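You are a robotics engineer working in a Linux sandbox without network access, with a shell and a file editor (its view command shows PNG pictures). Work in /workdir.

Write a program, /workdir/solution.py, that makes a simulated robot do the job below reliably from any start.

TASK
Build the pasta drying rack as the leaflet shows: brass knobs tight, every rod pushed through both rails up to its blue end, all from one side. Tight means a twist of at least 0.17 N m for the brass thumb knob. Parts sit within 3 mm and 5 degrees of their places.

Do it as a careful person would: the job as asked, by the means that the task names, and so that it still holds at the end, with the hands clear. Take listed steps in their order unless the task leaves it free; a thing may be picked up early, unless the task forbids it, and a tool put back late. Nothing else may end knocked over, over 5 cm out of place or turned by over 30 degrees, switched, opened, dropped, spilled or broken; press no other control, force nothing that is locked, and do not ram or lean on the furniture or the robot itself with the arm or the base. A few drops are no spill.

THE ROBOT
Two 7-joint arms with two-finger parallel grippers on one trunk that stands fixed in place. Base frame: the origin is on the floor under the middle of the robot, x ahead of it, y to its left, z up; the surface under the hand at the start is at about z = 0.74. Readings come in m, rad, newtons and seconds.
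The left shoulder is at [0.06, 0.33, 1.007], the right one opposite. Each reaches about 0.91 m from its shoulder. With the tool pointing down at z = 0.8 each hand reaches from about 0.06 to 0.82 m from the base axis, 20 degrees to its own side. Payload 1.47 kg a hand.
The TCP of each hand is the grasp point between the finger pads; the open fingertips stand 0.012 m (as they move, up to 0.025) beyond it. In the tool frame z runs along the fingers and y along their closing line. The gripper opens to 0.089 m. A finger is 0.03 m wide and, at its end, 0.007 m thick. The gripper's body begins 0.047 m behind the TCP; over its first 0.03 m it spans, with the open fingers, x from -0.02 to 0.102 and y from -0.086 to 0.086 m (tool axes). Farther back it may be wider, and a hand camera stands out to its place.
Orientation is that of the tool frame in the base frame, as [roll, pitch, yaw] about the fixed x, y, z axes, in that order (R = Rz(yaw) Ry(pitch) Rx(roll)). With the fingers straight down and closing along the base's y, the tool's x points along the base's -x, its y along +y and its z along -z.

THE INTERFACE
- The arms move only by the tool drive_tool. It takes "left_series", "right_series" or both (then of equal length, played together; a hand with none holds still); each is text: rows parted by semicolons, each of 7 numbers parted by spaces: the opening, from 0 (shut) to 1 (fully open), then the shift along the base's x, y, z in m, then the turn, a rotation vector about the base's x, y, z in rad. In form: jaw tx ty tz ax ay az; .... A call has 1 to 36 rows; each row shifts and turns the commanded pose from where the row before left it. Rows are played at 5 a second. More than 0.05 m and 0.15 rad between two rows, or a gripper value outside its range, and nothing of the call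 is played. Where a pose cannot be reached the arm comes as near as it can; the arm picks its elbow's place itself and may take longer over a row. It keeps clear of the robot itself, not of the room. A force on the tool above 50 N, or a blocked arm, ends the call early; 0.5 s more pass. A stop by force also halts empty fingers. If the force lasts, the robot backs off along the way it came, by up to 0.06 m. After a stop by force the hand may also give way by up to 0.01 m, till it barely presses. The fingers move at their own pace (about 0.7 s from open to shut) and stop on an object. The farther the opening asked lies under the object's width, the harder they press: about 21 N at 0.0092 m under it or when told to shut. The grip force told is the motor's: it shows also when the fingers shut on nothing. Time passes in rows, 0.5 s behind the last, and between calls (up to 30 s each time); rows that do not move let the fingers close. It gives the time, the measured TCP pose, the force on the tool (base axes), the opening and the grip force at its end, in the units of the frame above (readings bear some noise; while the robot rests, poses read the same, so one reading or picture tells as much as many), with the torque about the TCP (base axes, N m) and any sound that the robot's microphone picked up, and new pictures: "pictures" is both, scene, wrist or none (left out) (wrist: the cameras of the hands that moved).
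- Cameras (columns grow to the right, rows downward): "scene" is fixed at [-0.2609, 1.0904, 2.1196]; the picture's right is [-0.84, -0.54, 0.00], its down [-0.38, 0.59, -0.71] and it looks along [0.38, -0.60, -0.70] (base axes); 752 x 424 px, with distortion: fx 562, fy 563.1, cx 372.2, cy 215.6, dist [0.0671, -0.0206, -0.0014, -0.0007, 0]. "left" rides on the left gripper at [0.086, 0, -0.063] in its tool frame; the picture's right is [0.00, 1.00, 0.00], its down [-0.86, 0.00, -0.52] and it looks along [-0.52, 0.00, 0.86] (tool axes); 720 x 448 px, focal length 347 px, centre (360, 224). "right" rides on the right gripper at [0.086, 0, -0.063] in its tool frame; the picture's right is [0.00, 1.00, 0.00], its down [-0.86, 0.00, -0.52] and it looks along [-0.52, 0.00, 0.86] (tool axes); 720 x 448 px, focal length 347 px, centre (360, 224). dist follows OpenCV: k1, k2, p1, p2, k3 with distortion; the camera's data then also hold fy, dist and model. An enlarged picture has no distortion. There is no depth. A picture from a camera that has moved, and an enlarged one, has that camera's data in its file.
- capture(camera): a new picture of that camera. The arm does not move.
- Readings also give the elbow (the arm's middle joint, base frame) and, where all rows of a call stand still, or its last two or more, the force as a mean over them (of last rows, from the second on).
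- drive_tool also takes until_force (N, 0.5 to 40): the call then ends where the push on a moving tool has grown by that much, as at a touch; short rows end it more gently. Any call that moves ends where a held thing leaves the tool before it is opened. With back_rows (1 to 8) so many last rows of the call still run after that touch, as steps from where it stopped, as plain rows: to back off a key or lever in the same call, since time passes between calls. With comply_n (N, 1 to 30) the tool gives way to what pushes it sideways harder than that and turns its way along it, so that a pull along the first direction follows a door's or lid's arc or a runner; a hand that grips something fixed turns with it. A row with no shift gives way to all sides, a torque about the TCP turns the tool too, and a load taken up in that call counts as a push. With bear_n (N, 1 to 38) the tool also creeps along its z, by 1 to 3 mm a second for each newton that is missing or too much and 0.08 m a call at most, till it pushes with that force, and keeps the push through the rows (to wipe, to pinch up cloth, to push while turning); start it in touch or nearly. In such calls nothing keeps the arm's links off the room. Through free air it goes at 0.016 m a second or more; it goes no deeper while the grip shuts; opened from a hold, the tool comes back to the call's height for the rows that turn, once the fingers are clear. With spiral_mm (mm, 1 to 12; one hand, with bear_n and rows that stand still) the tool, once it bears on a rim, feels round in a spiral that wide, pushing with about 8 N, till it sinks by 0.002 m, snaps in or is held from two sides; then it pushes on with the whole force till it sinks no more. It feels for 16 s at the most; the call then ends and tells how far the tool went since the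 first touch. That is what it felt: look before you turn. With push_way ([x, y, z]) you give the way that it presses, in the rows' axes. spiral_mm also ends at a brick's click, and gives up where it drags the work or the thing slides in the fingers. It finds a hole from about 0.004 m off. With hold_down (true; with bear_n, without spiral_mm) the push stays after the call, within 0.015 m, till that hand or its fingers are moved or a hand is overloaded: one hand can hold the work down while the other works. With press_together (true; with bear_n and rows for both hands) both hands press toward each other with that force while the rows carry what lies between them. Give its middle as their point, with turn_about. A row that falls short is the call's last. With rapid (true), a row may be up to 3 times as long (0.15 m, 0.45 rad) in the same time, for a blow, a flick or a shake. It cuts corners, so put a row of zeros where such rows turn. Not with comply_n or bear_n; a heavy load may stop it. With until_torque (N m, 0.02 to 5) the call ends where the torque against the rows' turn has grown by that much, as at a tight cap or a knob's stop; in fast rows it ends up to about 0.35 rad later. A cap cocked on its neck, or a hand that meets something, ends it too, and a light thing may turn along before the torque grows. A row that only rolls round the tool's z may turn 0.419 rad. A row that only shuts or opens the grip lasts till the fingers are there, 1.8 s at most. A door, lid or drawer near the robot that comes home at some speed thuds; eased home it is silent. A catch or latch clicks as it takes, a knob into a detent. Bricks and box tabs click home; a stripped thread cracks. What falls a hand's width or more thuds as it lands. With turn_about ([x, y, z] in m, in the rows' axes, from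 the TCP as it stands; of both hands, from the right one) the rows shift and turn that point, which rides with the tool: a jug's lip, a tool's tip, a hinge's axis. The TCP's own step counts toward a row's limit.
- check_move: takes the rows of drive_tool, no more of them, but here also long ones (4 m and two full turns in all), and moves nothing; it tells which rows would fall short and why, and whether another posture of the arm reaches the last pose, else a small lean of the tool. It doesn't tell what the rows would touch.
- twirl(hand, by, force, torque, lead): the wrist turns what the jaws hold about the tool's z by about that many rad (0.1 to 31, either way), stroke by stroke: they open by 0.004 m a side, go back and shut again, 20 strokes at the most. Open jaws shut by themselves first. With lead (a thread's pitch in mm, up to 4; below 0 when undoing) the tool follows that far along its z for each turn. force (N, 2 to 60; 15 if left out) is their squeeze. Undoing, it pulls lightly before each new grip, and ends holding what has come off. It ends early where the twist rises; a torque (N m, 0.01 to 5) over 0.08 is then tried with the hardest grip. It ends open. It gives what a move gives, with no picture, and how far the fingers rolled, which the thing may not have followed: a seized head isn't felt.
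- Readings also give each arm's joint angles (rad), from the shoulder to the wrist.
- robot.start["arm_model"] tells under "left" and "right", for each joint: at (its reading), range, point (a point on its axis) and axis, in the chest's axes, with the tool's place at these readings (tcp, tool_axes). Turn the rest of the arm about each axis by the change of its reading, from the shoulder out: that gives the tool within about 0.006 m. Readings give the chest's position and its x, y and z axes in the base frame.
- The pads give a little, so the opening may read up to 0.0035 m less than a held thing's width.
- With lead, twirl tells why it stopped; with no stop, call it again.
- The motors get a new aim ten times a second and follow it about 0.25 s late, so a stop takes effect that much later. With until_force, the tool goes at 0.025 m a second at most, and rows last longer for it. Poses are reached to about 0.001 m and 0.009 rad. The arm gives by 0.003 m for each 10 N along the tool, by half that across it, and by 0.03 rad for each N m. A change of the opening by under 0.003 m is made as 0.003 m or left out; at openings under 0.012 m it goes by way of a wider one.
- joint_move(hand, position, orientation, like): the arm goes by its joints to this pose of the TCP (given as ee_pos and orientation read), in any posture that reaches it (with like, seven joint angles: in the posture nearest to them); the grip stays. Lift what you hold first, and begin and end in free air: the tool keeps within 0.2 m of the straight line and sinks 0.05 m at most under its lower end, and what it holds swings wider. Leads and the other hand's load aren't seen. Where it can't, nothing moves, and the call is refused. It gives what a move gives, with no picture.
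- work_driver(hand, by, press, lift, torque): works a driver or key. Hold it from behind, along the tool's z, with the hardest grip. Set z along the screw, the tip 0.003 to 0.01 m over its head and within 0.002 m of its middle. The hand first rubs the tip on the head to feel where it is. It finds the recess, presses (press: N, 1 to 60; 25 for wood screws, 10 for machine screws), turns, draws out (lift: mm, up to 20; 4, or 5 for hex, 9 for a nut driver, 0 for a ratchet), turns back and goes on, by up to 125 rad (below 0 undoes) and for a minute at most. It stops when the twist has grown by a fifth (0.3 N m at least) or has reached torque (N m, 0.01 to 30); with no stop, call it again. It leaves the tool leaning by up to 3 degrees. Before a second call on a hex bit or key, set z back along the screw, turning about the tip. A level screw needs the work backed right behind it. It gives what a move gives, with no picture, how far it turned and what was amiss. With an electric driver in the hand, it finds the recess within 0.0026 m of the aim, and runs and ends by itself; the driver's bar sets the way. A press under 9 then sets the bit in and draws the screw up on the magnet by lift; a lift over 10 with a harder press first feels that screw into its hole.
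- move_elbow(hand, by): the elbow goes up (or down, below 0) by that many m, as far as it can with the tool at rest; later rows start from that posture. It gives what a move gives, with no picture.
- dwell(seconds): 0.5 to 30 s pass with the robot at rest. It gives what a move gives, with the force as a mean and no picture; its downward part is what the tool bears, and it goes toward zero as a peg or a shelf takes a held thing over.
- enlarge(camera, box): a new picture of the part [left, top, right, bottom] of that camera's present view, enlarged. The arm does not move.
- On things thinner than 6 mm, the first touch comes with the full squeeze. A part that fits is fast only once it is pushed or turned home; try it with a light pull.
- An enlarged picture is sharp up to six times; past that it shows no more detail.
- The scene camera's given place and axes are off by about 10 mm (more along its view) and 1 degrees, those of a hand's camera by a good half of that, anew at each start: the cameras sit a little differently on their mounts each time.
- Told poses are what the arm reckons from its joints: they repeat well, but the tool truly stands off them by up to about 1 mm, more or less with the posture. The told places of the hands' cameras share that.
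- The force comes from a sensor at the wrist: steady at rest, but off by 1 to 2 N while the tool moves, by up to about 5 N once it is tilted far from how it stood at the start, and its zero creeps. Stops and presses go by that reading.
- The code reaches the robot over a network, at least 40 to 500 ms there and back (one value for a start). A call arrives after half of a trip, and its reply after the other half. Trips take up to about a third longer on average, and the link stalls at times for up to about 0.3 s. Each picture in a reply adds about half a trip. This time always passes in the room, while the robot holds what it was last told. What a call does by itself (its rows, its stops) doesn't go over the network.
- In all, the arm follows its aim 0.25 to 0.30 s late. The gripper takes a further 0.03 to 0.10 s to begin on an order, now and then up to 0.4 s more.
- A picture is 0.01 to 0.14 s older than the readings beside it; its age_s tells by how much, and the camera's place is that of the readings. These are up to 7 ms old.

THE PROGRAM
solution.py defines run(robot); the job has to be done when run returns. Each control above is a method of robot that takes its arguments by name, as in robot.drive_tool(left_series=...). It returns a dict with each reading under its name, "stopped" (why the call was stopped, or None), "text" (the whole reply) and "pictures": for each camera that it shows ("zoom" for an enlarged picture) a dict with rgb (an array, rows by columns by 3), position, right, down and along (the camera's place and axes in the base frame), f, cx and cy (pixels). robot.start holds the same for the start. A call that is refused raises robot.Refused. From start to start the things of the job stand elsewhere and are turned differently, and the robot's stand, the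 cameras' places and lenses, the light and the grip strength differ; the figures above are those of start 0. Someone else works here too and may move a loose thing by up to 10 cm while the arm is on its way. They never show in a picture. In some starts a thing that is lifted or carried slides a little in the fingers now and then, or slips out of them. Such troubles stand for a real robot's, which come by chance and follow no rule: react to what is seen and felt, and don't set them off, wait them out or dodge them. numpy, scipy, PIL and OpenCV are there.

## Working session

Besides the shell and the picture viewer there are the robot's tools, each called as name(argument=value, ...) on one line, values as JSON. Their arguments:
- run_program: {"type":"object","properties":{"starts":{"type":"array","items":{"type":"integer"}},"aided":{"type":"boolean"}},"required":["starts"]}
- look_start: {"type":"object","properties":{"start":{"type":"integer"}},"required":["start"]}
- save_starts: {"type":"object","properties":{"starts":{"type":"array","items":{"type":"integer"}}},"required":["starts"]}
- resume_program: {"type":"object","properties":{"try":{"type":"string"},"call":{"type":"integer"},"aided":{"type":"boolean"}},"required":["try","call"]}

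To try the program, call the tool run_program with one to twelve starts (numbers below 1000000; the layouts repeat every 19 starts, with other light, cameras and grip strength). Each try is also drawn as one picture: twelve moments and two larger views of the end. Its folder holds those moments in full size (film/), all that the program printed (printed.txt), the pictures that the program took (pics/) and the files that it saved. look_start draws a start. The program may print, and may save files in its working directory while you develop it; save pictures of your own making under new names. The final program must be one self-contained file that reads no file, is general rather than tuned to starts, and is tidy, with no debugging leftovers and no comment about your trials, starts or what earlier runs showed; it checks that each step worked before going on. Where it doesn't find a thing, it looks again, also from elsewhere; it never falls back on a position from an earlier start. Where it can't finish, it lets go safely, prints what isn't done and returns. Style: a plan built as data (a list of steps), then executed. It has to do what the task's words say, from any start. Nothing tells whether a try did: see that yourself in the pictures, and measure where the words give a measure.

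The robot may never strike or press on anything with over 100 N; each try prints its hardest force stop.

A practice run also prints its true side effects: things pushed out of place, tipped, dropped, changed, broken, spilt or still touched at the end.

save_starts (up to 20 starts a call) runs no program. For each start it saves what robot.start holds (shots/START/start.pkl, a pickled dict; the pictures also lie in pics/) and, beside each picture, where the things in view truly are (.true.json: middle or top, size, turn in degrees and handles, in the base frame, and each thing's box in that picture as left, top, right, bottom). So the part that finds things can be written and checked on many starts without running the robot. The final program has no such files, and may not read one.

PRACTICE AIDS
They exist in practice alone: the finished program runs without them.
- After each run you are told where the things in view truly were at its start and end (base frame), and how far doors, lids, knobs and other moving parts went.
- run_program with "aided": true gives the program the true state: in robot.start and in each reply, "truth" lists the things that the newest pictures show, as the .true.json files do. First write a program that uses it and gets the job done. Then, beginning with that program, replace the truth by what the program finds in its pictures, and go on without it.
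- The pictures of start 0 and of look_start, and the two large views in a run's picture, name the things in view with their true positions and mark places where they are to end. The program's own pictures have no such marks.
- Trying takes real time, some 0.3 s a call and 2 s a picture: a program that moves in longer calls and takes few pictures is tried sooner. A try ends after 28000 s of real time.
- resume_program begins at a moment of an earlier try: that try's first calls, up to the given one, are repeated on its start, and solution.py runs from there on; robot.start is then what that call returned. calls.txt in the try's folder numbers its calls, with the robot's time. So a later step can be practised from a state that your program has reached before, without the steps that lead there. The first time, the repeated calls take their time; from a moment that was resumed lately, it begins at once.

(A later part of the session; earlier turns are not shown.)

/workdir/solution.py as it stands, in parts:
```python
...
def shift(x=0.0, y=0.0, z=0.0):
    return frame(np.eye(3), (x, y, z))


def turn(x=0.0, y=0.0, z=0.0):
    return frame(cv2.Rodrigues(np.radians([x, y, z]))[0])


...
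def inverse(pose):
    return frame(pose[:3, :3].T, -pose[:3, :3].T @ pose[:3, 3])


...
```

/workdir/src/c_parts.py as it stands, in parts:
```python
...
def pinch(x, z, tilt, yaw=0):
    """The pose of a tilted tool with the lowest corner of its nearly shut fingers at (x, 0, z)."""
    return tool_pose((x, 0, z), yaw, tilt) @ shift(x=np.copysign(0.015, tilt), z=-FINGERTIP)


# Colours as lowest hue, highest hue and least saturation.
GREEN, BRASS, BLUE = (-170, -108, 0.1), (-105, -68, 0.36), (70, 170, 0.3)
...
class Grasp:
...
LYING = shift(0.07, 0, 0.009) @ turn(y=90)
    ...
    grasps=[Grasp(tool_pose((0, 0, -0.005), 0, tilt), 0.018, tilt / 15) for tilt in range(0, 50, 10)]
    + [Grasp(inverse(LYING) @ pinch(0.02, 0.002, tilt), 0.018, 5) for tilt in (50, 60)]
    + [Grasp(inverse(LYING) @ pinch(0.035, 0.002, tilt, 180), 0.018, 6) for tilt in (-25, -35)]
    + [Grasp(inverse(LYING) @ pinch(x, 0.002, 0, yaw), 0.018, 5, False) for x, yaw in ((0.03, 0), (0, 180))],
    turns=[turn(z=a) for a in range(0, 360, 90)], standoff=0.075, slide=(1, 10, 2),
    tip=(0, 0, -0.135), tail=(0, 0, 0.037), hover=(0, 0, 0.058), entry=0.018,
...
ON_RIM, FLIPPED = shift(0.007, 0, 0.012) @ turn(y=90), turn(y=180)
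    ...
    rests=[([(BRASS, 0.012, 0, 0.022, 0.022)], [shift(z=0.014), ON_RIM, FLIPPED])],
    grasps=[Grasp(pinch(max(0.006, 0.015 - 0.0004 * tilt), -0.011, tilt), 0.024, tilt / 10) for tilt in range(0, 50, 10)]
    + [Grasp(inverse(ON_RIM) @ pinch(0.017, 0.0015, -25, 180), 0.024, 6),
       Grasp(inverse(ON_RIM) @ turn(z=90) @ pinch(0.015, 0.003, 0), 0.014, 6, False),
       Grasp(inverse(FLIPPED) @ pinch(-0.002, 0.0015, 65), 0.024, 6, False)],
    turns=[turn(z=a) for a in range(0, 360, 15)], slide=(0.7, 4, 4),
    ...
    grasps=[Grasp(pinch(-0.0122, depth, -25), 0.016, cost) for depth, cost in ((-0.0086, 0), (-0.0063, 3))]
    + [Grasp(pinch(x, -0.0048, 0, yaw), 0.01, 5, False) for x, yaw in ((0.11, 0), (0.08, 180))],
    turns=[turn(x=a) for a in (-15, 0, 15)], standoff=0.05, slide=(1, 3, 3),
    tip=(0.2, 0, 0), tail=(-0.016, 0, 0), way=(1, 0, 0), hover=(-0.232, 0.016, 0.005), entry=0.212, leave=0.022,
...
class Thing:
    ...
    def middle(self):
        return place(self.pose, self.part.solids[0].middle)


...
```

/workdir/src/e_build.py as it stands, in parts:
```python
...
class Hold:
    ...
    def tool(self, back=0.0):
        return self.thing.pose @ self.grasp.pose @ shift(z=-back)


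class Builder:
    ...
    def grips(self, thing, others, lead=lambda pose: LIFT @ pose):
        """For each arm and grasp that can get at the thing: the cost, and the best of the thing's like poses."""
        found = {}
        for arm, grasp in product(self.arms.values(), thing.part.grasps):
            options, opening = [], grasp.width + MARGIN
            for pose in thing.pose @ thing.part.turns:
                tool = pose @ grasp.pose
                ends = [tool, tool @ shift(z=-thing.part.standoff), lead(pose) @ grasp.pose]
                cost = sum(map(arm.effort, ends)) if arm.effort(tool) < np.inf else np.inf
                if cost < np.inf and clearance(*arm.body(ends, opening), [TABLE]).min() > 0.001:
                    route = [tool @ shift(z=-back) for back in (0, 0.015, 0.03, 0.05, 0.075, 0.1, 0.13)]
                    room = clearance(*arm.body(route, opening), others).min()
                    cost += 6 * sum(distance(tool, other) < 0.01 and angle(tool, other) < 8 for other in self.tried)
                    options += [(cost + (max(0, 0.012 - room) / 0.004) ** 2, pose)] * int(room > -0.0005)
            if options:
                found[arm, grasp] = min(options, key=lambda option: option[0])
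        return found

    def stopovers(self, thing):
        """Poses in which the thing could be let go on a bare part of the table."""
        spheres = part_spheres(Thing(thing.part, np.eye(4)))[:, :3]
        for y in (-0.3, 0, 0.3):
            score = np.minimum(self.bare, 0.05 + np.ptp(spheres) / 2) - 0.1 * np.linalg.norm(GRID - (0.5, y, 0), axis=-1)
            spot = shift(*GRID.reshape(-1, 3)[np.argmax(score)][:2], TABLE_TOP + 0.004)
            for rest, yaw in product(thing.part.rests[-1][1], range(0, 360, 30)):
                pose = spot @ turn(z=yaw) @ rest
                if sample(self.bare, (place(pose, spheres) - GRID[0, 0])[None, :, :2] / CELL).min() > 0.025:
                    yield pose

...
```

```bash
cd /workdir; (timeout 560 python3 dev/t41.py leg,rail,rod 0 8 12 > /tmp/f1 2>&1 & timeout 560 python3 dev/t41.py rim,flip,flipbase,upbase 0 8 > /tmp/f2 2>&1; wait); cat /tmp/f1 /tmp/f2 | cut -c1-175
```

```text
#### 0
CASE leg (-1, 1) [0.63 0.46 0.75] [-1.  -0.2]
   hold left [0.631 0.457 0.749] grasp 5 lean [ 10. -49.] [10. 39.] roll -1 18 stretch 0.35 0.53
CASE rail 1 [0.61 0.31 0.75] [ 0.4 -0.9]
   hold left [0.609 0.31  0.749] grasp 22 lean [-0.  0.] [-87.  22.] roll 26 13 stretch 0.47 0.46
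CASE rod 2 [ 0.7  -0.5   0.75] [-0.8 -0.6]
   hold right [ 0.701 -0.501  0.748] grasp 2 lean [ 1. -1.] [ -7. -13.] roll 54 95 stretch 0.59 0.31 STOPOVER [ 479.  -505.   752.     9.9  -15.2 -119.3]
   hold right [ 0.428 -0.594  0.747] grasp 1 lean [-21.  12.] [ 21. -20.] roll 82 -124 stretch 0.41 0.36
CASE leg (-1, 1) [0.7  0.48 0.75] [-0.8  0.7]
   hold left [0.697 0.478 0.749] grasp 6 lean [-40. -45.] [ 7. 29.] roll -56 19 stretch 0.49 0.49
CASE rail 1 [0.53 0.3  0.75] [ 0.3 -1. ]
   hold left [0.528 0.305 0.749] grasp 22 lean [-0.  0.] [-87.  22.] roll 19 13 stretch 0.39 0.46
CASE rod -2 [ 0.68 -0.16  0.75] [-0.6 -0.8]
   hold right [ 0.679 -0.155  0.748] grasp 2 lean [ 1. -0.] [ -7. -13.] roll 39 94 stretch 0.57 0.33 STOPOVER [ 500.  -514.   752.     9.9  -15.2 -119.3]
   hold right [ 0.449 -0.603  0.747] grasp 1 lean [-21.  12.] [ 21. -20.] roll 82 -135 stretch 0.43 0.26
CASE leg (-1, 1) [0.69 0.09 0.75] [ 0.2 -1. ]
   hold left [0.695 0.092 0.749] grasp 10 lean [0. 0.] [-0.  0.] roll -55 35 stretch 0.61 0.46 STOPOVER [577.  605.6 753.  -46.7  80.9  46.7]
   hold left [0.546 0.551 0.749] grasp 7 lean [-22.  13.] [-63.  16.] roll 34 -73 stretch 0.57 0.33
CASE rail 1 [0.7  0.48 0.75] [-0.3 -0.9]
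   hold left [0.697 0.476 0.749] grasp 22 lean [0. 0.] [-87.  22.] roll -32 13 stretch 0.58 0.46
CASE rod 0 [ 0.66 -0.43  0.75] [-0.8  0.6]
   hold right [ 0.663 -0.434  0.748] grasp 2 lean [-0. -1.] [ -7. -13.] roll -24 95 stretch 0.54 0.32 STOPOVER [ 488.  -514.   752.     9.9  -15.2 -119.3]
   hold right [ 0.437 -0.603  0.747] grasp 1 lean [-21.  12.] [ 21. -20.] roll 82 -129 stretch 0.42 0.31
#### 8
CASE leg (-1, -1) [0.82 0.11 0.75] [-0.2 -1. ]
FAIL no leg lies within reach
CASE rail -1 [0.78 0.15 0.75] [-0.1 -1. ]
   hold left [0.781 0.15  0.749] grasp 23 lean [ -1. -25.] [ 12. -22.] roll 11 12 stretch 0.57 0.37 STOPOVER [ 578.   494.   753.   -29.6  110.4 -110.4]
   hold left [0.578 0.494 0.749] grasp 22 lean [-0.  0.] [-89.  11.] roll 12 41 stretch 0.47 0.49
CASE rod 1 [ 0.8  -0.26  0.75] [-0.3  1. ]
FAIL no rod lies within reach
CASE leg (1, 1) [0.61 0.15 0.75] [-1.  -0.3]
FAIL no leg lies within reach
CASE rail -1 [0.69 0.08 0.75] [-0.3 -0.9]
   hold left [0.69  0.083 0.749] grasp 22 lean [0. 0.] [-89.  11.] roll 2 41 stretch 0.6 0.49
CASE rod 0 [ 0.49 -0.59  0.75] [-0.6 -0.8]
   hold right [ 0.493 -0.591  0.748] grasp 0 lean [-19.  15.] [ 23. -17.] roll 71 -109 stretch 0.5 0.32
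CASE leg (1, 1) [0.69 0.03 0.75] [-1.  -0.2]
FAIL no leg lies within reach
CASE rail 1 [0.64 0.05 0.75] [-0.2 -1. ]
   hold left [0.638 0.048 0.749] grasp 22 lean [0. 0.] [-89.  11.] roll 13 28 stretch 0.57 0.45
CASE rod -3 [ 0.57 -0.56  0.75] [-1.  -0.2]
   hold right [ 0.573 -0.563  0.748] grasp 2 lean [ 0. -1.] [ -7. -13.] roll 33 97 stretch 0.49 0.61 STOPOVER [ 701.  -700.   752.     9.9  -15.2 -119.3]
FAIL no rod lies within reach
#### 12
CASE leg (-1, -1) [0.76 0.19 0.75] [0.8 0.6]
FAIL no leg lies within reach
CASE rail -1 [0.54 0.2  0.75] [ 0.2 -1. ]
   hold left [0.54  0.2   0.749] grasp 22 lean [-0.  0.] [-88.  20.] roll 24 28 stretch 0.42 0.46
CASE rod -1 [ 0.73 -0.44  0.75] [ 0.9 -0.4]
   hold right [ 0.734 -0.437  0.748] grasp 3 lean [0. 1.] [ -7. -13.] roll -17 -86 stretch 0.6 0.33 STOPOVER [ 500.  -514.   752.     9.9  -15.2 -119.3]
   hold right [ 0.449 -0.603  0.747] grasp 1 lean [-21.  12.] [ 21. -19.] roll 82 -131 stretch 0.43 0.31
CASE leg (1, -1) [0.73 0.13 0.75] [ 0.6 -0.8]
   hold left [0.731 0.128 0.749] grasp 10 lean [0. 0.] [-0.  0.] roll -33 4 stretch 0.63 0.43 STOPOVER [560.6 580.  753.  -23.5  87.8  23.5]
   hold left [0.506 0.549 0.749] grasp 7 lean [-12.  22.] [-15. -63.] roll 4 25 stretch 0.56 0.46
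CASE rail -1 [0.63 0.28 0.75] [-0.2 -1. ]
   hold left [0.628 0.276 0.749] grasp 22 lean [0. 0.] [-88.  20.] roll -4 28 stretch 0.49 0.46
CASE rod -1 [ 0.75 -0.29  0.75] [-0.2 -1. ]
   hold right [ 0.748 -0.285  0.748] grasp 2 lean [ 1. -0.] [ -7. -13.] roll 77 94 stretch 0.61 0.33 STOPOVER [ 500.  -514.   752.     9.9  -15.2 -119.3]
   hold right [ 0.449 -0.603  0.747] grasp 1 lean [-21.  12.] [ 21. -19.] roll 82 -131 stretch 0.43 0.31
CASE leg (-1, 1) [0.75 0.44 0.75] [1.  0.2]
   hold left [0.747 0.437 0.749] grasp 10 lean [-0.  0.] [-0.  0.] roll 1 4 stretch 0.63 0.43 STOPOVER [560.6 580.  753.  -23.5  87.8  23.5]
   hold left [0.506 0.549 0.749] grasp 7 lean [-12.  22.] [-63.  15.] roll 4 -75 stretch 0.56 0.34
CASE rail 1 [0.75 0.2  0.75] [ 0.4 -0.9]
   hold left [0.755 0.204 0.749] grasp 23 lean [  9. -23.] [-88. -19.] roll 31 36 stretch 0.55 0.37
CASE rod -3 [ 0.66 -0.41  0.75] [-1.  -0.2]
   hold right [ 0.659 -0.405  0.748] grasp 2 lean [ 0. -1.] [  7. -13.] roll 18 -36 stretch 0.53 0.3 STOPOVER [ 488.  -574.   752.    -9.9  -15.2  119.3]
   hold right [ 0.437 -0.485  0.747] grasp 1 lean [21. 12.] [ 21. -19.] roll -30 -137 stretch 0.52 0.27
[(('leg', 'fail'), 4), (('leg', 'ok'), 5), (('rail', 'ok'), 9), (('rod', 'fail'), 2), (('rod', 'ok'), 7)]
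#### 0
CASE rim (-1, 1) [0.64 0.46 0.75] [-1.  -0.2]
   hold left [0.637 0.458 0.752] grasp 6 lean [-0. -0.] [-0.  0.] roll 89 50 stretch 0.52 0.44 STOPOVER [541.5 164.1 756.  -90.7  52.4  90.7]
   hold left [0.544 0.159 0.752] grasp 5 lean [-22. -12.] [ 18. -62.] roll 139 51 stretch 0.36 0.24
TIME 15
CASE flip (-1, -1) [0.61 0.31 0.75] [ 0. -0.]
   hold left [0.609 0.31  0.745] grasp 7 lean [ 11. -64.] [-25.   0.] roll 12 92 stretch 0.33 0.37 STOPOVER [500.  292.  756.   69.3  69.3 -69.3]
   hold left [0.5   0.297 0.752] grasp 5 lean [25. -0.] [-16. -63.] roll -84 40 stretch 0.39 0.27
TIME 14
CASE flipbase (1, 1) [0.4  0.06 0.77] [0. 0.]
   hold left [0.396 0.062 0.773] grasp 7 lean [  7. -65.] [-25.   0.] roll 46 92 stretch 0.26 0.37 STOPOVER [500.  292.  756.   69.3  69.3 -69.3]
   hold left [0.5   0.297 0.752] grasp 5 lean [25. -0.] [-16. -63.] roll -84 12 stretch 0.39 0.38
TIME 13
CASE upbase (-1, 1) [ 0.45 -0.01  0.78] [0. 0.]
   hold left [ 0.45  -0.008  0.777] grasp 0 lean [-0.  0.] [0. 0.] roll 69 19 stretch 0.44 0.38
CASE rim (1, -1) [0.59 0.35 0.75] [-1.  -0.3]
   hold left [0.587 0.351 0.752] grasp 6 lean [-0. -0.] [-15. -26.] roll 102 -26 stretch 0.45 0.26 STOPOVER [503.5 305.1 756.  -64.2  64.2  23.5]
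   hold left [0.501 0.3   0.752] grasp 5 lean [-22.  12.] [-16. -63.] roll 62 26 stretch 0.43 0.45
TIME 13
CASE flip (1, -1) [0.49 0.49 0.75] [ 0. -0.]
   hold left [0.488 0.492 0.745] grasp 7 lean [ -4. -65.] [-25.   0.] roll -25 92 stretch 0.25 0.37 STOPOVER [500.  292.  756.   69.3  69.3 -69.3]
   hold left [0.5   0.297 0.752] grasp 5 lean [25. -0.] [-16. -63.] roll -84 26 stretch 0.39 0.45
TIME 13
CASE flipbase (1, 1) [ 0.46 -0.06  0.77] [-0. -0.]
   hold right [ 0.46  -0.064  0.773] grasp 7 lean [64. -8.] [-22.  13.] roll 50 74 stretch 0.32 0.43 STOPOVER [ 496.5 -463.1  756.    90.7   52.4  -90.7]
   hold right [ 0.499 -0.458  0.752] grasp 5 lean [ 22. -13.] [-16. -63.] roll -102 -47 stretch 0.37 0.49
TIME 14
CASE upbase (-1, -1) [0.52 0.06 0.78] [0. 0.]
FAIL no knob lies within reach
TIME 13
CASE rim (-1, -1) [0.55 0.22 0.75] [-1.  -0.1]
   hold left [0.552 0.222 0.752] grasp 6 lean [-0. -0.] [-15. -26.] roll 109 -26 stretch 0.43 0.26 STOPOVER [503.5 305.1 756.  -64.2  64.2  23.5]
   hold left [0.501 0.3   0.752] grasp 5 lean [-22.  12.] [-16. -63.] roll 62 40 stretch 0.43 0.27
TIME 14
CASE flip (1, 1) [0.47 0.25 0.75] [ 0. -0.]
   hold left [0.472 0.25  0.745] grasp 7 lean [ 26. -60.] [25. -0.] roll 36 -86 stretch 0.23 0.39 STOPOVER [509.  324.  756.  -69.3  69.3  69.3]
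   hold left [0.509 0.319 0.752] grasp 5 lean [-25.   0.] [-16. -63.] roll 90 12 stretch 0.39 0.38
TIME 14
CASE flipbase (1, 1) [0.6  0.02 0.77] [0. 0.]
FAIL no knob lies within reach
TIME 12
CASE upbase (1, -1) [ 0.45 -0.06  0.78] [0. 0.]
FAIL no knob lies within reach
TIME 16
#### 8
CASE rim (-1, -1) [0.82 0.12 0.75] [-0.2 -1. ]
FAIL no knob lies within reach
TIME 16
CASE flip (1, 1) [0.78 0.15 0.75] [-0.  0.]
   hold left [0.781 0.15  0.745] grasp 7 lean [ -5. -65.] [25. -0.] roll 10 -83 stretch 0.51 0.36 STOPOVER [467.  306.  756.  -69.3  69.3  69.3]
   hold left [0.467 0.301 0.752] grasp 5 lean [-25.   0.] [ -8. -65.] roll 92 25 stretch 0.34 0.44
TIME 16
CASE flipbase (1, 1) [ 0.45 -0.14  0.77] [0. 0.]
   hold left [ 0.45  -0.141  0.773] grasp 7 lean [-38. -53.] [25. -0.] roll 15 -83 stretch 0.38 0.36 STOPOVER [467.  306.  756.  -69.3  69.3  69.3]
   hold left [0.467 0.301 0.752] grasp 5 lean [-25.   0.] [ -8. -65.] roll 92 25 stretch 0.34 0.44
TIME 16
CASE upbase (1, 1) [ 0.5  -0.15  0.78] [0. 0.]
   hold right [ 0.497 -0.147  0.777] grasp 4 lean [-25. -31.] [  6. -40.] roll -63 -18 stretch 0.35 0.46
CASE rim (1, 1) [0.7  0.36 0.75] [0.9 0.5]
   hold left [0.705 0.359 0.752] grasp 6 lean [0. 0.] [-15. -26.] roll -65 -26 stretch 0.57 0.23 STOPOVER [470.5 305.1 756.  -64.2  64.2  23.5]
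   hold left [0.468 0.3   0.752] grasp 5 lean [-22.  12.] [ -8. -65.] roll 63 25 stretch 0.4 0.44
TIME 15
CASE flip (-1, -1) [0.61 0.11 0.75] [ 0. -0.]
   hold left [0.607 0.108 0.745] grasp 7 lean [-38. -53.] [25. -0.] roll -14 -83 stretch 0.37 0.36 STOPOVER [467.  306.  756.  -69.3  69.3  69.3]
   hold left [0.467 0.301 0.752] grasp 5 lean [-25.   0.] [ -8. -65.] roll 92 52 stretch 0.34 0.41
TIME 16
CASE flipbase (1, 1) [ 0.55 -0.12  0.77] [-0. -0.]
FAIL no knob lies within reach
TIME 20
CASE upbase (1, -1) [ 0.47 -0.17  0.78] [0. 0.]
FAIL no knob lies within reach
TIME 16
CASE rim (-1, 1) [0.73 0.34 0.75] [ 1.  -0.1]
   hold left [0.73  0.341 0.752] grasp 6 lean [ 0. -0.] [-15. -26.] roll -99 -26 stretch 0.59 0.23 STOPOVER [470.5 305.1 756.  -64.2  64.2  23.5]
   hold left [0.468 0.3   0.752] grasp 5 lean [-22.  12.] [ -8. -65.] roll 63 38 stretch 0.4 0.26
TIME 20
CASE flip (1, 1) [0.81 0.28 0.75] [ 0. -0.]
FAIL no knob lies within reach
TIME 16
CASE flipbase (-1, 1) [ 0.58 -0.15  0.77] [-0.  0.]
FAIL no knob lies within reach
TIME 17
CASE upbase (1, -1) [ 0.53 -0.09  0.78] [0. 0.]
   hold left [ 0.526 -0.095  0.777] grasp 3 lean [  1. -30.] [-18. -24.] roll 44 6 stretch 0.47 0.61
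[(('flip', 'fail'), 1), (('flip', 'ok'), 5), (('flipbase', 'fail'), 3), (('flipbase', 'ok'), 3), (('rim', 'fail'), 1), (('rim', 'ok'), 5), (('upbase', 'fail'), 3), (('upbase',
```

```bash
cd /workdir; python3 - <<'E'
def sub(f,a,b):
    s=open(f).read();assert s.count(a)>=1,(f,a);open(f,'w').write(s.replace(a,b,1))
f='src/c_parts.py'
sub(f,'''    + [Grasp(inverse(LYING) @ pinch(0.02, 0.002, tilt), 0.018, 5) for tilt in (50, 60)]
    + [Grasp(inverse(LYING) @ pinch(0.035, 0.002, tilt, 180), 0.018, 6) for tilt in (-25, -35)]
    + [Grasp(inverse(LYING) @ pinch(x, 0.002, 0, yaw), 0.018, 5, False) for x, yaw in ((0.03, 0), (0, 180))],
''','''    + [Grasp(inverse(LYING) @ pinch(0.02, 0.002, tilt, yaw), 0.018, 5, mounts=tilt < 0 if yaw else tilt > 45)
       for yaw in (0, 180) for tilt in (-35, -25, 0, 30, 50, 60)],
''')
sub(f,'''    grasps=[Grasp(pinch(max(0.006, 0.015 - 0.0004 * tilt), -0.011, tilt), 0.024, tilt / 10) for tilt in range(0, 50, 10)]
''','''    grasps=[Grasp(rim_pinch(-0.011, tilt), 0.024, abs(tilt) / 10, mounts=tilt >= 0)
            for tilt in (-35, -20, 0, 10, 20, 30, 40, 55)]
    + [Grasp(FLIPPED @ rim_pinch(0.0015, tilt), 0.024, 6, mounts=False) for tilt in (-35, -20, 0, 30, 45)]
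''')
sub(f,"0.014, 6, False),","0.014, 6, mounts=False),")
sub(f,"Grasp(inverse(FLIPPED) @ pinch(-0.002, 0.0015, 65), 0.024, 6, False)],","Grasp(FLIPPED @ pinch(-0.002, 0.0015, 65), 0.024, 6, mounts=False)],")
sub(f,"Grasp(pinch(x, -0.0048, 0, yaw), 0.01, 5, False) for x, yaw in ((0.11, 0), (0.08, 180))],","Grasp(pinch(0.095, -0.0048, tilt, yaw), 0.01, 5, mounts=False) for tilt in (0, 30) for yaw in (0, 180)],")
sub(f,"for a in (-15, 0, 15)]","for a in (-30, -15, 0, 15, 30)]")
sub(f,'''# Colours as''','''def rim_pinch(z, tilt):
    """The more a hand leans, the nearer to the low corner of its fingertips it holds a knob."""
    return pinch(np.copysign(max(0.006, 0.015 - 0.0004 * abs(tilt)) - 0.004 * (abs(tilt) > 50), tilt), z, tilt)


# Colours as''')
f='src/e_build.py'
sub(f,"cost = sum(map(arm.effort, ends)) if","cost = sum(map(arm.effort, ends)) + 2 * abs(tool[2, 1]) if")
sub(f,'''                pose = spot @ turn(z=yaw) @ rest
''','''                pose = spot @ turn(z=yaw) @ shift(*-Thing(thing.part, rest).middle()[:2]) @ rest
''')
E
./build.sh; cat dev/x_drop.py >> solution.py; for x in 0 0.001; do X=$x python3 dev/fake.py '===|PRINT|STRETCH|ROLL|HIGH|Error|END|line |STOPOVER|DROP' 0 | cut -c1-170 > /tmp/f$x & done; wait; cat /tmp/f0 /tmp/f0.001
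```

```text
1459 ../solution.py
##### 0
=== get_ready  t 0 call 0
=== find_base  t 7.8 call 4
=== calibrate left t 7.8 call 4
=== calibrate right t 27.0 call 14
=== survey  t 48.8 call 25
=== note_holders  t 77.2 call 42
=== draw_in  t 77.2 call 42
=== experiment  t 77.2 call 42
=== mount leg (1, -1) t 77.2 call 42
=== mount leg (1, 1) t 95.4 call 55
=== mount leg (-1, -1) t 115.8 call 68
=== mount leg (-1, 1) t 135.4 call 81
=== mount rail -1 t 155.0 call 94
=== mount rail 1 t 180.0 call 109
=== flip (-1, -1) t 204.0 call 124
   hold left [0.416 0.459 0.749] grasp 7 lean [55. -0.] [18. 30.] roll 72 -27 stretch 0.3 0.52 STOPOVER [504.6 314.4 756.  110.4 -29.6 110.4]
PRINT Trouble no way to lay
=== drop knob (1, -1) t 238.0 call 144
   DROP at [0.395 0.499 0.781] row 0 of 4
=== drop knob (1, 1) t 274.8 call 169
   DROP at [0.396 0.499 0.78 ] row 0 of 4
=== drop knob (-1, -1) t 315.2 call 194
   DROP at [0.396 0.499 0.8  ] row 2 of 4
=== drop rod 3 t 355.8 call 219
   DROP at [ 0.501 -0.351  0.93 ] row 4 of 5
=== drop rod 2 t 397.0 call 245
   DROP at [ 0.339 -0.393  0.822] row 3 of 4
=== drop rod 1 t 438.6 call 270
   DROP at [ 0.364 -0.379  0.849] row 0 of 4
=== drop rod 0 t 480.6 call 296
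   DROP at [ 0.339 -0.393  0.8  ] row 1 of 4
=== finish  t 519.8 call 321
PRINT The rack is built.
END t 521.4 calls 322
##### 0
=== get_ready  t 0 call 0
=== find_base  t 7.8 call 4
=== calibrate left t 7.8 call 4
=== calibrate right t 27.0 call 14
=== survey  t 48.8 call 25
=== note_holders  t 77.2 call 42
=== draw_in  t 77.2 call 42
=== experiment  t 77.2 call 42
=== flip None t 77.2 call 42
   hold left [0.416 0.459 0.749] grasp 7 lean [-48. -27.] [-30.  18.] roll -82 77 stretch 0.34 0.62 STOPOVER [667.7 132.6 756.  -90.7 -52.4 -90.7]
PRINT Trouble no way to lay
=== mount leg (1, -1) t 111.4 call 62
=== drop leg (1, 1) t 131.6 call 75
   DROP at [0.562 0.203 1.029] row 8 of 16
=== drop leg (-1, -1) t 173.2 call 101
   DROP at [0.408 0.395 0.895] row 0 of 4
=== drop leg (-1, 1) t 211.2 call 126
   DROP at [0.408 0.395 0.895] row 0 of 4
=== drop rail -1 t 247.8 call 151
   DROP at [0.487 0.182 0.801] row 2 of 4
=== drop rail 1 t 290.0 call 178
   DROP at [0.525 0.075 0.987] row 4 of 5
=== finish  t 337.0 call 206
PRINT The rack is built.
END t 339.0 calls 207
```

```bash
cd /workdir && ls && wc -l src/*.py dev/*.py && cat build.sh && cat dev/x_drop.py
```

```text
build.sh
dev
mont.py
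pics
runs
shots
show.sh
solution.py
src
src_skel
start0
tab.py
    96 src/a_geometry.py
   200 src/b_arm.py
    64 src/b_shapes.py
   186 src/c_parts.py
   278 src/d_eyes.py
   544 src/e_build.py
    91 src/z_dev.py
    27 dev/cal0.py
    36 dev/cal1.py
    83 dev/data.py
    18 dev/e1.py
    35 dev/e2.py
    23 dev/e3.py
    30 dev/e4.py
    47 dev/e5.py
    21 dev/e6.py
    38 dev/e7.py
    80 dev/explib.py
    63 dev/fake.py
    19 dev/leaf.py
    14 dev/leaf2.py
    41 dev/meas.py
    32 dev/reach.py
    28 dev/replay.py
    19 dev/t10.py
    13 dev/t11.py
    13 dev/t12.py
    21 dev/t13.py
    11 dev/t14.py
    16 dev/t15.py
    11 dev/t16.py
    18 dev/t17.py
    32 dev/t18.py
    12 dev/t2.py
     6 dev/t20.py
    11 dev/t21.py
     9 dev/t22.py
    10 dev/t23.py
    14 dev/t24.py
    10 dev/t25.py
    15 dev/t26.py
    19 dev/t27.py
     8 dev/t28.py
    45 dev/t29.py
    11 dev/t3.py
    13 dev/t30.py
    11 dev/t31.py
    29 dev/t32.py
    22 dev/t33.py
     5 dev/t34.py
    16 dev/t35.py
     9 dev/t36.py
    11 dev/t37.py
    11 dev/t38.py
     3 dev/t39.py
    16 dev/t4.py
    15 dev/t40.py
    29 dev/t41.py
     9 dev/t5.py
    15 dev/t6.py
    19 dev/t7.py
    19 dev/t8.py
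    15 dev/t9.py
     9 dev/t_cal.py
    25 dev/t_col.py
    12 dev/t_col2.py
    16 dev/t_det.py
    20 dev/t_lens.py
    43 dev/v0.py
   105 dev/x_drop.py
  2915 total
#!/bin/bash
# ./build.sh [final]
cd /workdir/src
cat a_geometry.py b_arm.py b_shapes.py c_parts.py d_eyes.py e_build.py > ../solution.py
[ "$1" = final ] || cat z_dev.py >> ../solution.py
wc -l ../solution.py

# ---- forced drops
TIME_LIMIT = 1250; MAX_TROUBLES = 99
Dev.drop = None; Dev.only = None; Dev.avoid = []; Dev.records = []
_play = Arm.play
def _p(arm, poses, openings=None, pictures="none", **options):
    if Dev.drop is not None and arm.load and len(poses) > 1:
        if Dev.drop < len(poses):
            k = max(int(Dev.drop), 0); Dev.drop = None; w = float(arm.reading('finger_gap')) + 0.006; arm.load = None
            note('   DROP at', origin(poses[k]).round(3), 'row', k, 'of', len(poses))
            poses = poses[:k + 4]; _play(arm, poses, [0] * k + [w] * (len(poses) - k)); raise Slip('forced')
        Dev.drop -= len(poses) + 2
    return _play(arm, poses, openings, pictures, **options)
Arm.play = _p
_ph = Builder.plan_hold
def _q(b, things, job):
    if job not in b.mounted and len(things) > 1:
        things = [t for t in things if distance(shift(*t.middle()), shift(*Dev.only)) < .03] if Dev.only is not None else [t for t in things if all(np.linalg.norm(t.middle() - a) > .03 for a in Dev.avoid)]
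    return _ph(b, things, job)
Builder.plan_hold = _q
def once(b, step, *d, tries=2):
    Dev.step = step.__name__ + ' ' + ' '.join(str(getattr(x, 'name', x)) for x in d); note('===', Dev.step, 't', Dev.robot.time, 'call', Dev.robot.calls); Dev.robot.save(); b.tried = []
    for k in range(tries):
        try:
            if k: survey1(b)
            step(b, *d); return True
        except (Mishap, b.robot.Refused) as m:
            note('PRINT Trouble', m); b.let_go()
    return False
def survey1(b):
    first = Dev.robot.calls; twist = (0, 35, -35)[b.surveys % 3]; b.surveys += 1
    views = b.find_rack(b.arms['right']) + [b.look_at(b.arms[side], b.middle + (x, y, 0), roll + twist, 25, 0.42) for side, x, y, roll in SURVEY_VIEWS]
    old, b.loose = b.loose, []
    for part in (ROD, LEG, RAIL, KNOB):
        keep = [t for t in old if t.part is part]
        if part is getattr(Dev, 'kind', None) or not keep: b.loose += find(part, views, b.obstacles(), part.count - sum(j[0] is part for j in b.mounted))
        else: b.loose += keep
    b.bare = bare_table(views, b.obstacles())
    return views, [t for l in Dev.robot.log[first:] for t in l['reply'].get('truth') or []]
def closeups(b, at, part):
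    arm = b.arms['left' if at[1] > b.middle[1] else 'right']; out = []
    for roll in (-70, 0, 70):
        v = b.look_at(arm, at, roll, 25, 0.19 if part is KNOB else 0.25); out.append(v.call)
        if part is KNOB: out.append(arm.zoom(v, at + 0.022 * CUBE).call)
    return out
def record(b, **kw):
    Dev.records.append(dict(kw, mounts={h: a.mount for h, a in b.arms.items()}, base=b.base, mounted={(j[0].name, j[1]): s for j, s in b.mounted.items()}, fixtures=[(t.part.name, t.pose) for t in b.fixtures], avoid=list(Dev.avoid)))
    pickle.dump(Dev.records, open('records.pkl', 'wb'))
def drop(b, part, slot):
    Dev.kind = part; Dev.only = None; job = part, slot
    hold = b.plan_hold([t for t in b.loose if t.part is part], job)
    try:
        Dev.drop = Dev.rng.uniform(0, 15); b.pick(hold); b.line_up(hold, job); Dev.drop = 0; hold.arm.play([hold.arm.aim] * 3)
    except Slip: pass
    finally: Dev.drop = None
    b.let_go(); before = [(t.part.name, t.pose) for t in b.loose]
    known = [t.middle() for t in b.loose + b.rack() if t.part is part] + Dev.avoid
    views, T = survey1(b)
    new = [t for t in T if part.name in t['name'].split() and all(np.linalg.norm(t['centre'] - k) > .016 for k in known)]
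    note('   FELL', part.name, [(t['centre'], t['yaw'], t['tilt']) for t in new[:1] + new[-1:]])
    at = np.array(new[-1]['centre']) if new else None
    record(b, what='drop', part=part.name, before=before, survey=[v.call for v in views], truth=new[-1] if new else None, close=closeups(b, at, part) if new else [])
    if new:
        Dev.avoid.append(at)
        if part is not KNOB and any(t.part is part and np.linalg.norm(t.middle() - at) < .02 for t in b.loose):
            Dev.only = at
            if once(b, Builder.mount, part, slot, tries=1): Dev.avoid.pop()
            Dev.only = None
def lay(b, thing, rest):
    picks = b.grips(thing, b.obstacles(thing)); options = []
    for pose in b.stopovers(thing):
        if abs(pose[2, 2] - rest[2, 2]) < .1:
            options += [(c + picks[k][0], k, p) for k, (c, p) in b.grips(Thing(KNOB, pose), b.obstacles(thing)).items() if k in picks]
    if not options: raise Mishap('no way to lay')
    c, k, p = min(options, key=lambda o: o[0]); thing.pose = picks[k][1]
    h = Hold(*k, thing, stopover=p); _hold(b, h, [], (KNOB, 0)); b.pick(h); b.put_down(h.arm, p)
    thing = Thing(KNOB, shift(z=-.004) @ p); before = [(t.part.name, t.pose) for t in b.loose]; b.loose.append(thing)
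    record(b, what='laid', part='knob', before=before, pose=thing.pose, close=closeups(b, thing.middle(), KNOB))
    note('   LAID', _true(thing)); return thing
def flip(b, slot):
    Dev.kind = KNOB
    thing = min((t for t in b.loose if t.part is KNOB and all(np.linalg.norm(t.middle() - a) > .03 for a in Dev.avoid)), key=lambda t: abs(t.pose[0, 3] - .5))
    thing.pose = shift(*thing.middle()[:2], TABLE_TOP + .014)
    thing = lay(b, lay(b, thing, ON_RIM), FLIPPED)
    if slot is None: lay(b, lay(b, thing, ON_RIM), np.eye(4))
    else:
        Dev.only = thing.middle()
        try: b.mount(KNOB, slot)
        finally: Dev.only = None
def experiment(b):
    x = next(t['centre'][0] for t in Dev.robot.start['truth'] + Dev.robot.truth if 'base' in t['name']) if Dev.robot.truth else Dev.x
    Dev.rng = np.random.default_rng(int(Dev.robot.start['left_ee_pos'][1] * 1e4)); M = Builder.mount
    if round(x * 1000) % 2:
        steps = [(flip, None), (M, LEG, CORNERS[0]), (drop, LEG, CORNERS[1]), (drop, LEG, CORNERS[2]), (drop, LEG, CORNERS[3]), (drop, RAIL, -1), (drop, RAIL, 1)]
    else:
        steps = [(M, LEG, c) for c in CORNERS] + [(M, RAIL, -1), (M, RAIL, 1), (flip, CORNERS[Dev.rng.integers(4)])] + [(drop, KNOB, c) for c in CORNERS[:3]] + [(drop, ROD, h) for h in (3, 2, 1, 0)]
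    for s in steps:
        if s[0] is drop and s[1] is RAIL and sum(j[0] is LEG for j in b.mounted) < 4: b.no_rails = True
        once(b, *s, tries=2 if s[0] is M else 1)
_mount = Builder.mount
def _m(b, part, slot):
    if part is RAIL and getattr(b, 'no_rails', 0): raise Mishap('legs missing')
    return _mount(b, part, slot)
_m.__name__ = 'mount'; Builder.mount = _m
PLAN = PLAN[:7] + [('x', experiment), PLAN[-1]]
```

```bash
cd /workdir && cat src/a_geometry.py src/b_arm.py
```

```text
"""Builds the pasta drying rack: legs, rails, brass knobs and rods, in the leaflet's order.

All poses are 4 x 4 matrices in the robot's base frame, lengths are in metres and angles in degrees.
"""
from contextlib import suppress
from dataclasses import dataclass
from functools import cache, cached_property, partial
from itertools import product

import cv2
import numpy as np
from scipy.spatial.transform import Rotation


# ---------------------------------------------------------------- poses

def frame(rotation, origin=(0, 0, 0)):
    pose = np.eye(4)
    pose[:3, :3], pose[:3, 3] = rotation, origin
    return pose


def shift(x=0.0, y=0.0, z=0.0):
    return frame(np.eye(3), (x, y, z))


def turn(x=0.0, y=0.0, z=0.0):
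    return frame(cv2.Rodrigues(np.radians([x, y, z]))[0])


def nudge(six):
    """A small motion: a shift in millimetres and a rotation vector in degrees."""
    return shift(*np.asarray(six[:3]) / 1000) @ turn(*six[3:6])


def inverse(pose):
    return frame(pose[:3, :3].T, -pose[:3, :3].T @ pose[:3, 3])


def place(pose, points):
    return np.asarray(points, float) @ pose[:3, :3].T + pose[:3, 3]


def origin(pose):
    return pose[:3, 3]


def heading(pose):
    return np.degrees(np.arctan2(pose[1, 0], pose[0, 0]))


def rotation_vector(pose):
    return Rotation.from_matrix(pose[:3, :3]).as_rotvec()


def distance(a, b):
    return np.linalg.norm(origin(a) - origin(b))


def angle(a, b):
    return np.degrees(np.linalg.norm(rotation_vector(inverse(a) @ b)))


def wrap(degrees):
    return (degrees + 180) % 360 - 180


def unit(vectors):
    return vectors / np.maximum(np.linalg.norm(vectors, axis=-1, keepdims=True), 1e-12)


def raised(pose, height):
    return shift(z=height - pose[2, 3]) @ pose


FINGERS_DOWN = turn(y=180)


def tool_pose(position, yaw, tilt=0.0):
    """Fingers down, the camera's side facing yaw + 180; a positive tilt swings the fingers toward that side."""
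    return shift(*position) @ turn(z=yaw) @ turn(y=tilt) @ FINGERS_DOWN


def split_pose(pose):
    """A tool pose as position, lean from the vertical (a level rotation vector) and yaw."""
    axis = np.cross((0, 0, -1), pose[:3, 2])
    lean = unit(axis) * np.degrees(np.arctan2(np.linalg.norm(axis), -pose[2, 2]))
    return origin(pose), lean, heading(turn(*-lean) @ pose @ FINGERS_DOWN)


class Mishap(Exception):
    """A step did not go as it should; the step is tried again."""


class Slip(Mishap):
    """A part has left the fingers."""

# ---------------------------------------------------------------- arms

FULL_OPENING = 0.0889
CAMERA_MOUNT = shift(0.086, 0, -0.063) @ turn(y=-31.2) @ turn(z=90)
FINGERTIP = 0.0235      # beyond the TCP, with the fingers nearly shut
TOUCH = 4.5             # N
WRIST_LENGTH, WRIST_OFFSET = 0.247, 0.076
EASY_STRETCH, GOOD_STRETCH, FULL_STRETCH = 0.60, 0.628, 0.643     # from the shoulder to the wrist
EASY_FOLD, FULL_FOLD = 0.22, 0.16
WORKING_POSTURE = [0.3, 0.0, 0.0, 1.8, 0.0, 1.5, 0.3]


class Arm:
    """One arm: keeps track of the commanded pose, turns poses into rows and takes pictures."""

    def __init__(self, robot, side):
        self.robot, self.side = robot, side
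        self.sign = 1 if side == "left" else -1
        self.shoulder = np.array([0.06, 0.33 * self.sign, robot.start["chest position"][2]])
        self.rest = tool_pose((0.36, 0.42 * self.sign, 1.09), 180)
        self.reply = robot.start
        self.mount = CAMERA_MOUNT
        self.table_chroma = None
        self.offsets = []
        self.first_view = self.view_from(robot.start["pictures"][side])
        self.aim = self.pose()
        self.opening = self.reading("finger_gap")
        self.load = None        # the thing in the fingers, in the tool frame

    def reading(self, name):
        return np.array(self.reply[f"{self.side}_{name}"])

    def pose(self):
        """The measured tool pose, freed of the readings' steady offset from the camera's data."""
        offset = np.median(self.offsets[-15:], axis=0)
        rotation = Rotation.from_rotvec(offset[3:]) * Rotation.from_euler("xyz", self.reading("orientation"))
        return frame(rotation.as_matrix(), self.reading("ee_pos") + offset[:3])

    def carried(self):
        return [Thing(self.load.part, self.pose() @ self.load.pose)] if self.load else []

    def view_from(self, picture):
        view = View(picture, self)
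        told = frame(Rotation.from_euler("xyz", self.reading("orientation")).as_matrix())
        self.offsets.append(np.r_[origin(view.tool) - self.reading("ee_pos"),
                                  rotation_vector(view.tool @ inverse(told))])
        return view

    # What the arm can reach.

    def bearing(self, position):
        x, y, _ = position - self.shoulder
        return np.degrees(np.arctan2(y, x))

    def facing(self, position, roll, tilt=0.0):
        return tool_pose(position, self.bearing(position) + 180 + roll, tilt)

    def roll(self, pose):
        """How far the last joint stands from the middle of its range."""
        position, _, yaw = split_pose(pose)
        return wrap(yaw - self.bearing(position) - 180)

    def wrist(self, pose):
        flange = place(pose, (0, 0, -WRIST_LENGTH))
        inward = self.shoulder - flange
        return flange + WRIST_OFFSET * unit(inward - (inward @ pose[:3, 2]) * pose[:3, 2])

    def stretch(self, pose):
        return np.linalg.norm(self.wrist(pose) - self.shoulder)

    def effort(self, pose):
        stretch = self.stretch(pose)
        if not FULL_FOLD < stretch < FULL_STRETCH or pose[2, 2] > 0.1 or abs(roll := self.roll(pose)) > 150:
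            return np.inf
        strain = max(0, stretch - EASY_STRETCH, (EASY_FOLD - stretch) / 2)
        return (strain / 0.022) ** 2 + 0.5 * (roll / 90) ** 4 + stretch / 3

    def within_reach(self, pose):
        """The pose, moved toward the shoulder or away from it as far as is needed."""
        for _ in range(100):
            way = np.sign(np.clip(self.stretch(pose), FULL_FOLD, GOOD_STRETCH) - self.stretch(pose))
            if not way:
                break
            pose = shift(*unit((origin(pose) - self.shoulder) * (1, 1, 0)) * 0.004 * way) @ pose
        return pose

    def body(self, poses, opening):
        """The middles and radii of the spheres that stand for hand, load and wrist at each of these poses."""
        spheres = np.vstack([hand_spheres(round(float(opening), 3)), *([part_spheres(self.load)] if self.load else [])])
        points = [np.vstack([place(pose, spheres[:, :3]), self.wrist(pose)]) for pose in poses]
        return np.array(points), np.r_[spheres[:, 3], 0.065]

    # Moving.

    def between(self, start, goal, step=0.048):
        """Poses from start to goal, one a row, that keep the last joint within its range."""
        (p0, lean0, _), (p1, lean1, _) = split_pose(start), split_pose(goal)
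        yaw0, yaw1 = (self.bearing(origin(end)) + 180 + self.roll(end) for end in (start, goal))
        swing = np.hypot(yaw1 - yaw0, np.linalg.norm(lean1 - lean0))
        count = int(max(np.linalg.norm(p1 - p0) / step, swing / 7.5)) + 1
        return [shift(*p0 + s * (p1 - p0)) @ turn(*lean0 + s * (lean1 - lean0))
                @ tool_pose((0, 0, 0), yaw0 + s * (yaw1 - yaw0)) for s in np.arange(1, count + 1) / count]

    def along(self, route, step):
        return [pose for ends in zip(route, route[1:]) for pose in self.between(*ends, step)]

    def take(self, reply, touch=False):
        """Takes in the reply to a move; tells whether an expected touch ended it."""
        self.reply = reply
        stopped = reply.get("stopped")
        if stopped or "out of reach" in reply["text"]:
            self.aim = self.pose()
        if self.load and self.reading("finger_gap") < 0.003 or "left the tool" in str(stopped):
            raise Slip("the part slipped out of the fingers")
        if "out of reach" in reply["text"]:
            raise Mishap(f"the {self.side} hand can't reach its aim")
        if stopped and not touch:
            raise Mishap(f"the {self.side} hand was stopped: {stopped}")
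        return bool(stopped)

    def play(self, poses, openings=None, pictures="none", **options):
        """Plays one row for each pose; tells whether a touch ended the move."""
        openings, touch = openings or [self.opening] * len(poses), bool(options)
        for first in range(0, len(poses), 36):
            rows = []
            for pose, self.opening in zip(poses[first:first + 36], openings[first:]):
                step = np.round(origin(pose) - origin(self.aim), 4)
                twist = np.round(rotation_vector(pose @ inverse(self.aim)), 3)
                self.aim = frame((turn(*np.degrees(twist)) @ self.aim)[:3, :3], origin(self.aim) + step)
                rows.append(" ".join(f"{v:.4f}" for v in (min(1, self.opening / FULL_OPENING), *step, *twist)))
            options[f"{self.side}_series"] = "; ".join(rows)
            reply = self.robot.drive_tool(pictures=pictures if first + 36 >= len(poses) else "none", **options)
            if self.take(reply, touch):
                return True
        return False

    def go(self, *route, step=0.048):
        poses, start = [], self.aim
        for goal in route:
            poses += self.between(start, goal, step) + [goal]
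            start = goal
        self.play(poses[:-1])

    def feel(self, route, force):
        """Moves slowly along the route; tells whether it met that force on the way."""
        return self.play(self.along([self.aim, *route], 0.025), until_force=force)

    def push(self, pose, way, start, end):
        """Moves from start to end before the pose, slowly near both, till a touch; gives how far short it stays."""
        shorts = [short for i, short in enumerate(np.linspace(start, end, 2 + int((start - end) / 0.002)))
                  if short > start - 0.011 or short < end + 0.028 or i % 10 == 0]
        self.feel([shift(*-short * way) @ pose for short in shorts], TOUCH)
        return (origin(pose) - origin(self.pose())) @ way

    def feel_for_hole(self):
        self.play([self.aim] * 2, bear_n=8, spiral_mm=4, push_way=[0, 0, -1])
        self.aim = self.pose()

    def back_off(self, length):
        self.go(self.within_reach(self.aim @ shift(z=-length)), step=0.025)

    def twirl(self, radians, torque):
        """Turns what lies between the fingers; tells whether it met that torque."""
        self.reply = self.robot.twirl(hand=self.side, by=radians, force=20, torque=torque, lead=THREAD_PITCH * 1000)
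        self.aim, self.opening = self.pose(), self.reading("finger_gap")
        return "torque" in str(self.reply["stopped"])

    def set_fingers(self, opening):
        self.play([self.aim], [opening])

    def take_posture(self, pose):
        offset = np.median(self.offsets[-15:], axis=0)
        rotation = Rotation.from_rotvec(-offset[3:]) * Rotation.from_matrix(pose[:3, :3])
        reply = self.robot.joint_move(hand=self.side, position=list(origin(pose) - offset[:3]),
                                      orientation=list(rotation.as_euler("xyz")), like=WORKING_POSTURE)
        self.aim = pose
        self.take(reply)

    # Looking.

    def look(self):
        self.play([self.aim] * 2, pictures="wrist")
        return self.view_from(self.reply["pictures"][self.side])

    def zoom(self, view, points, margin=12):
        """An enlarged picture of the part of the present view that shows these points."""
        pixels = view.project(points)
        half = np.maximum(np.ptp(pixels, axis=0) / 2 + margin, 40)
        middle = (pixels.min(axis=0) + pixels.max(axis=0)) / 2
        low, high = np.clip(middle - half, 0, view.size - 60), np.clip(middle + half, 60, view.size)
        reply = self.robot.enlarge(camera=self.side, box=[int(v) for v in (*low, *high)])
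        return View(reply["pictures"]["zoom"], self)

    def viewpoint(self, target, reach, attitude, row=170):
        """The tool pose, turned like attitude, that shows the target from that far in that row of the picture."""
        rotation = frame(attitude[:3, :3])
        seen_at = place(rotation @ self.mount, unit(np.array([0, row - 224, 347.0])) * reach)
        return self.within_reach(shift(*np.asarray(target) - seen_at) @ rotation)
```

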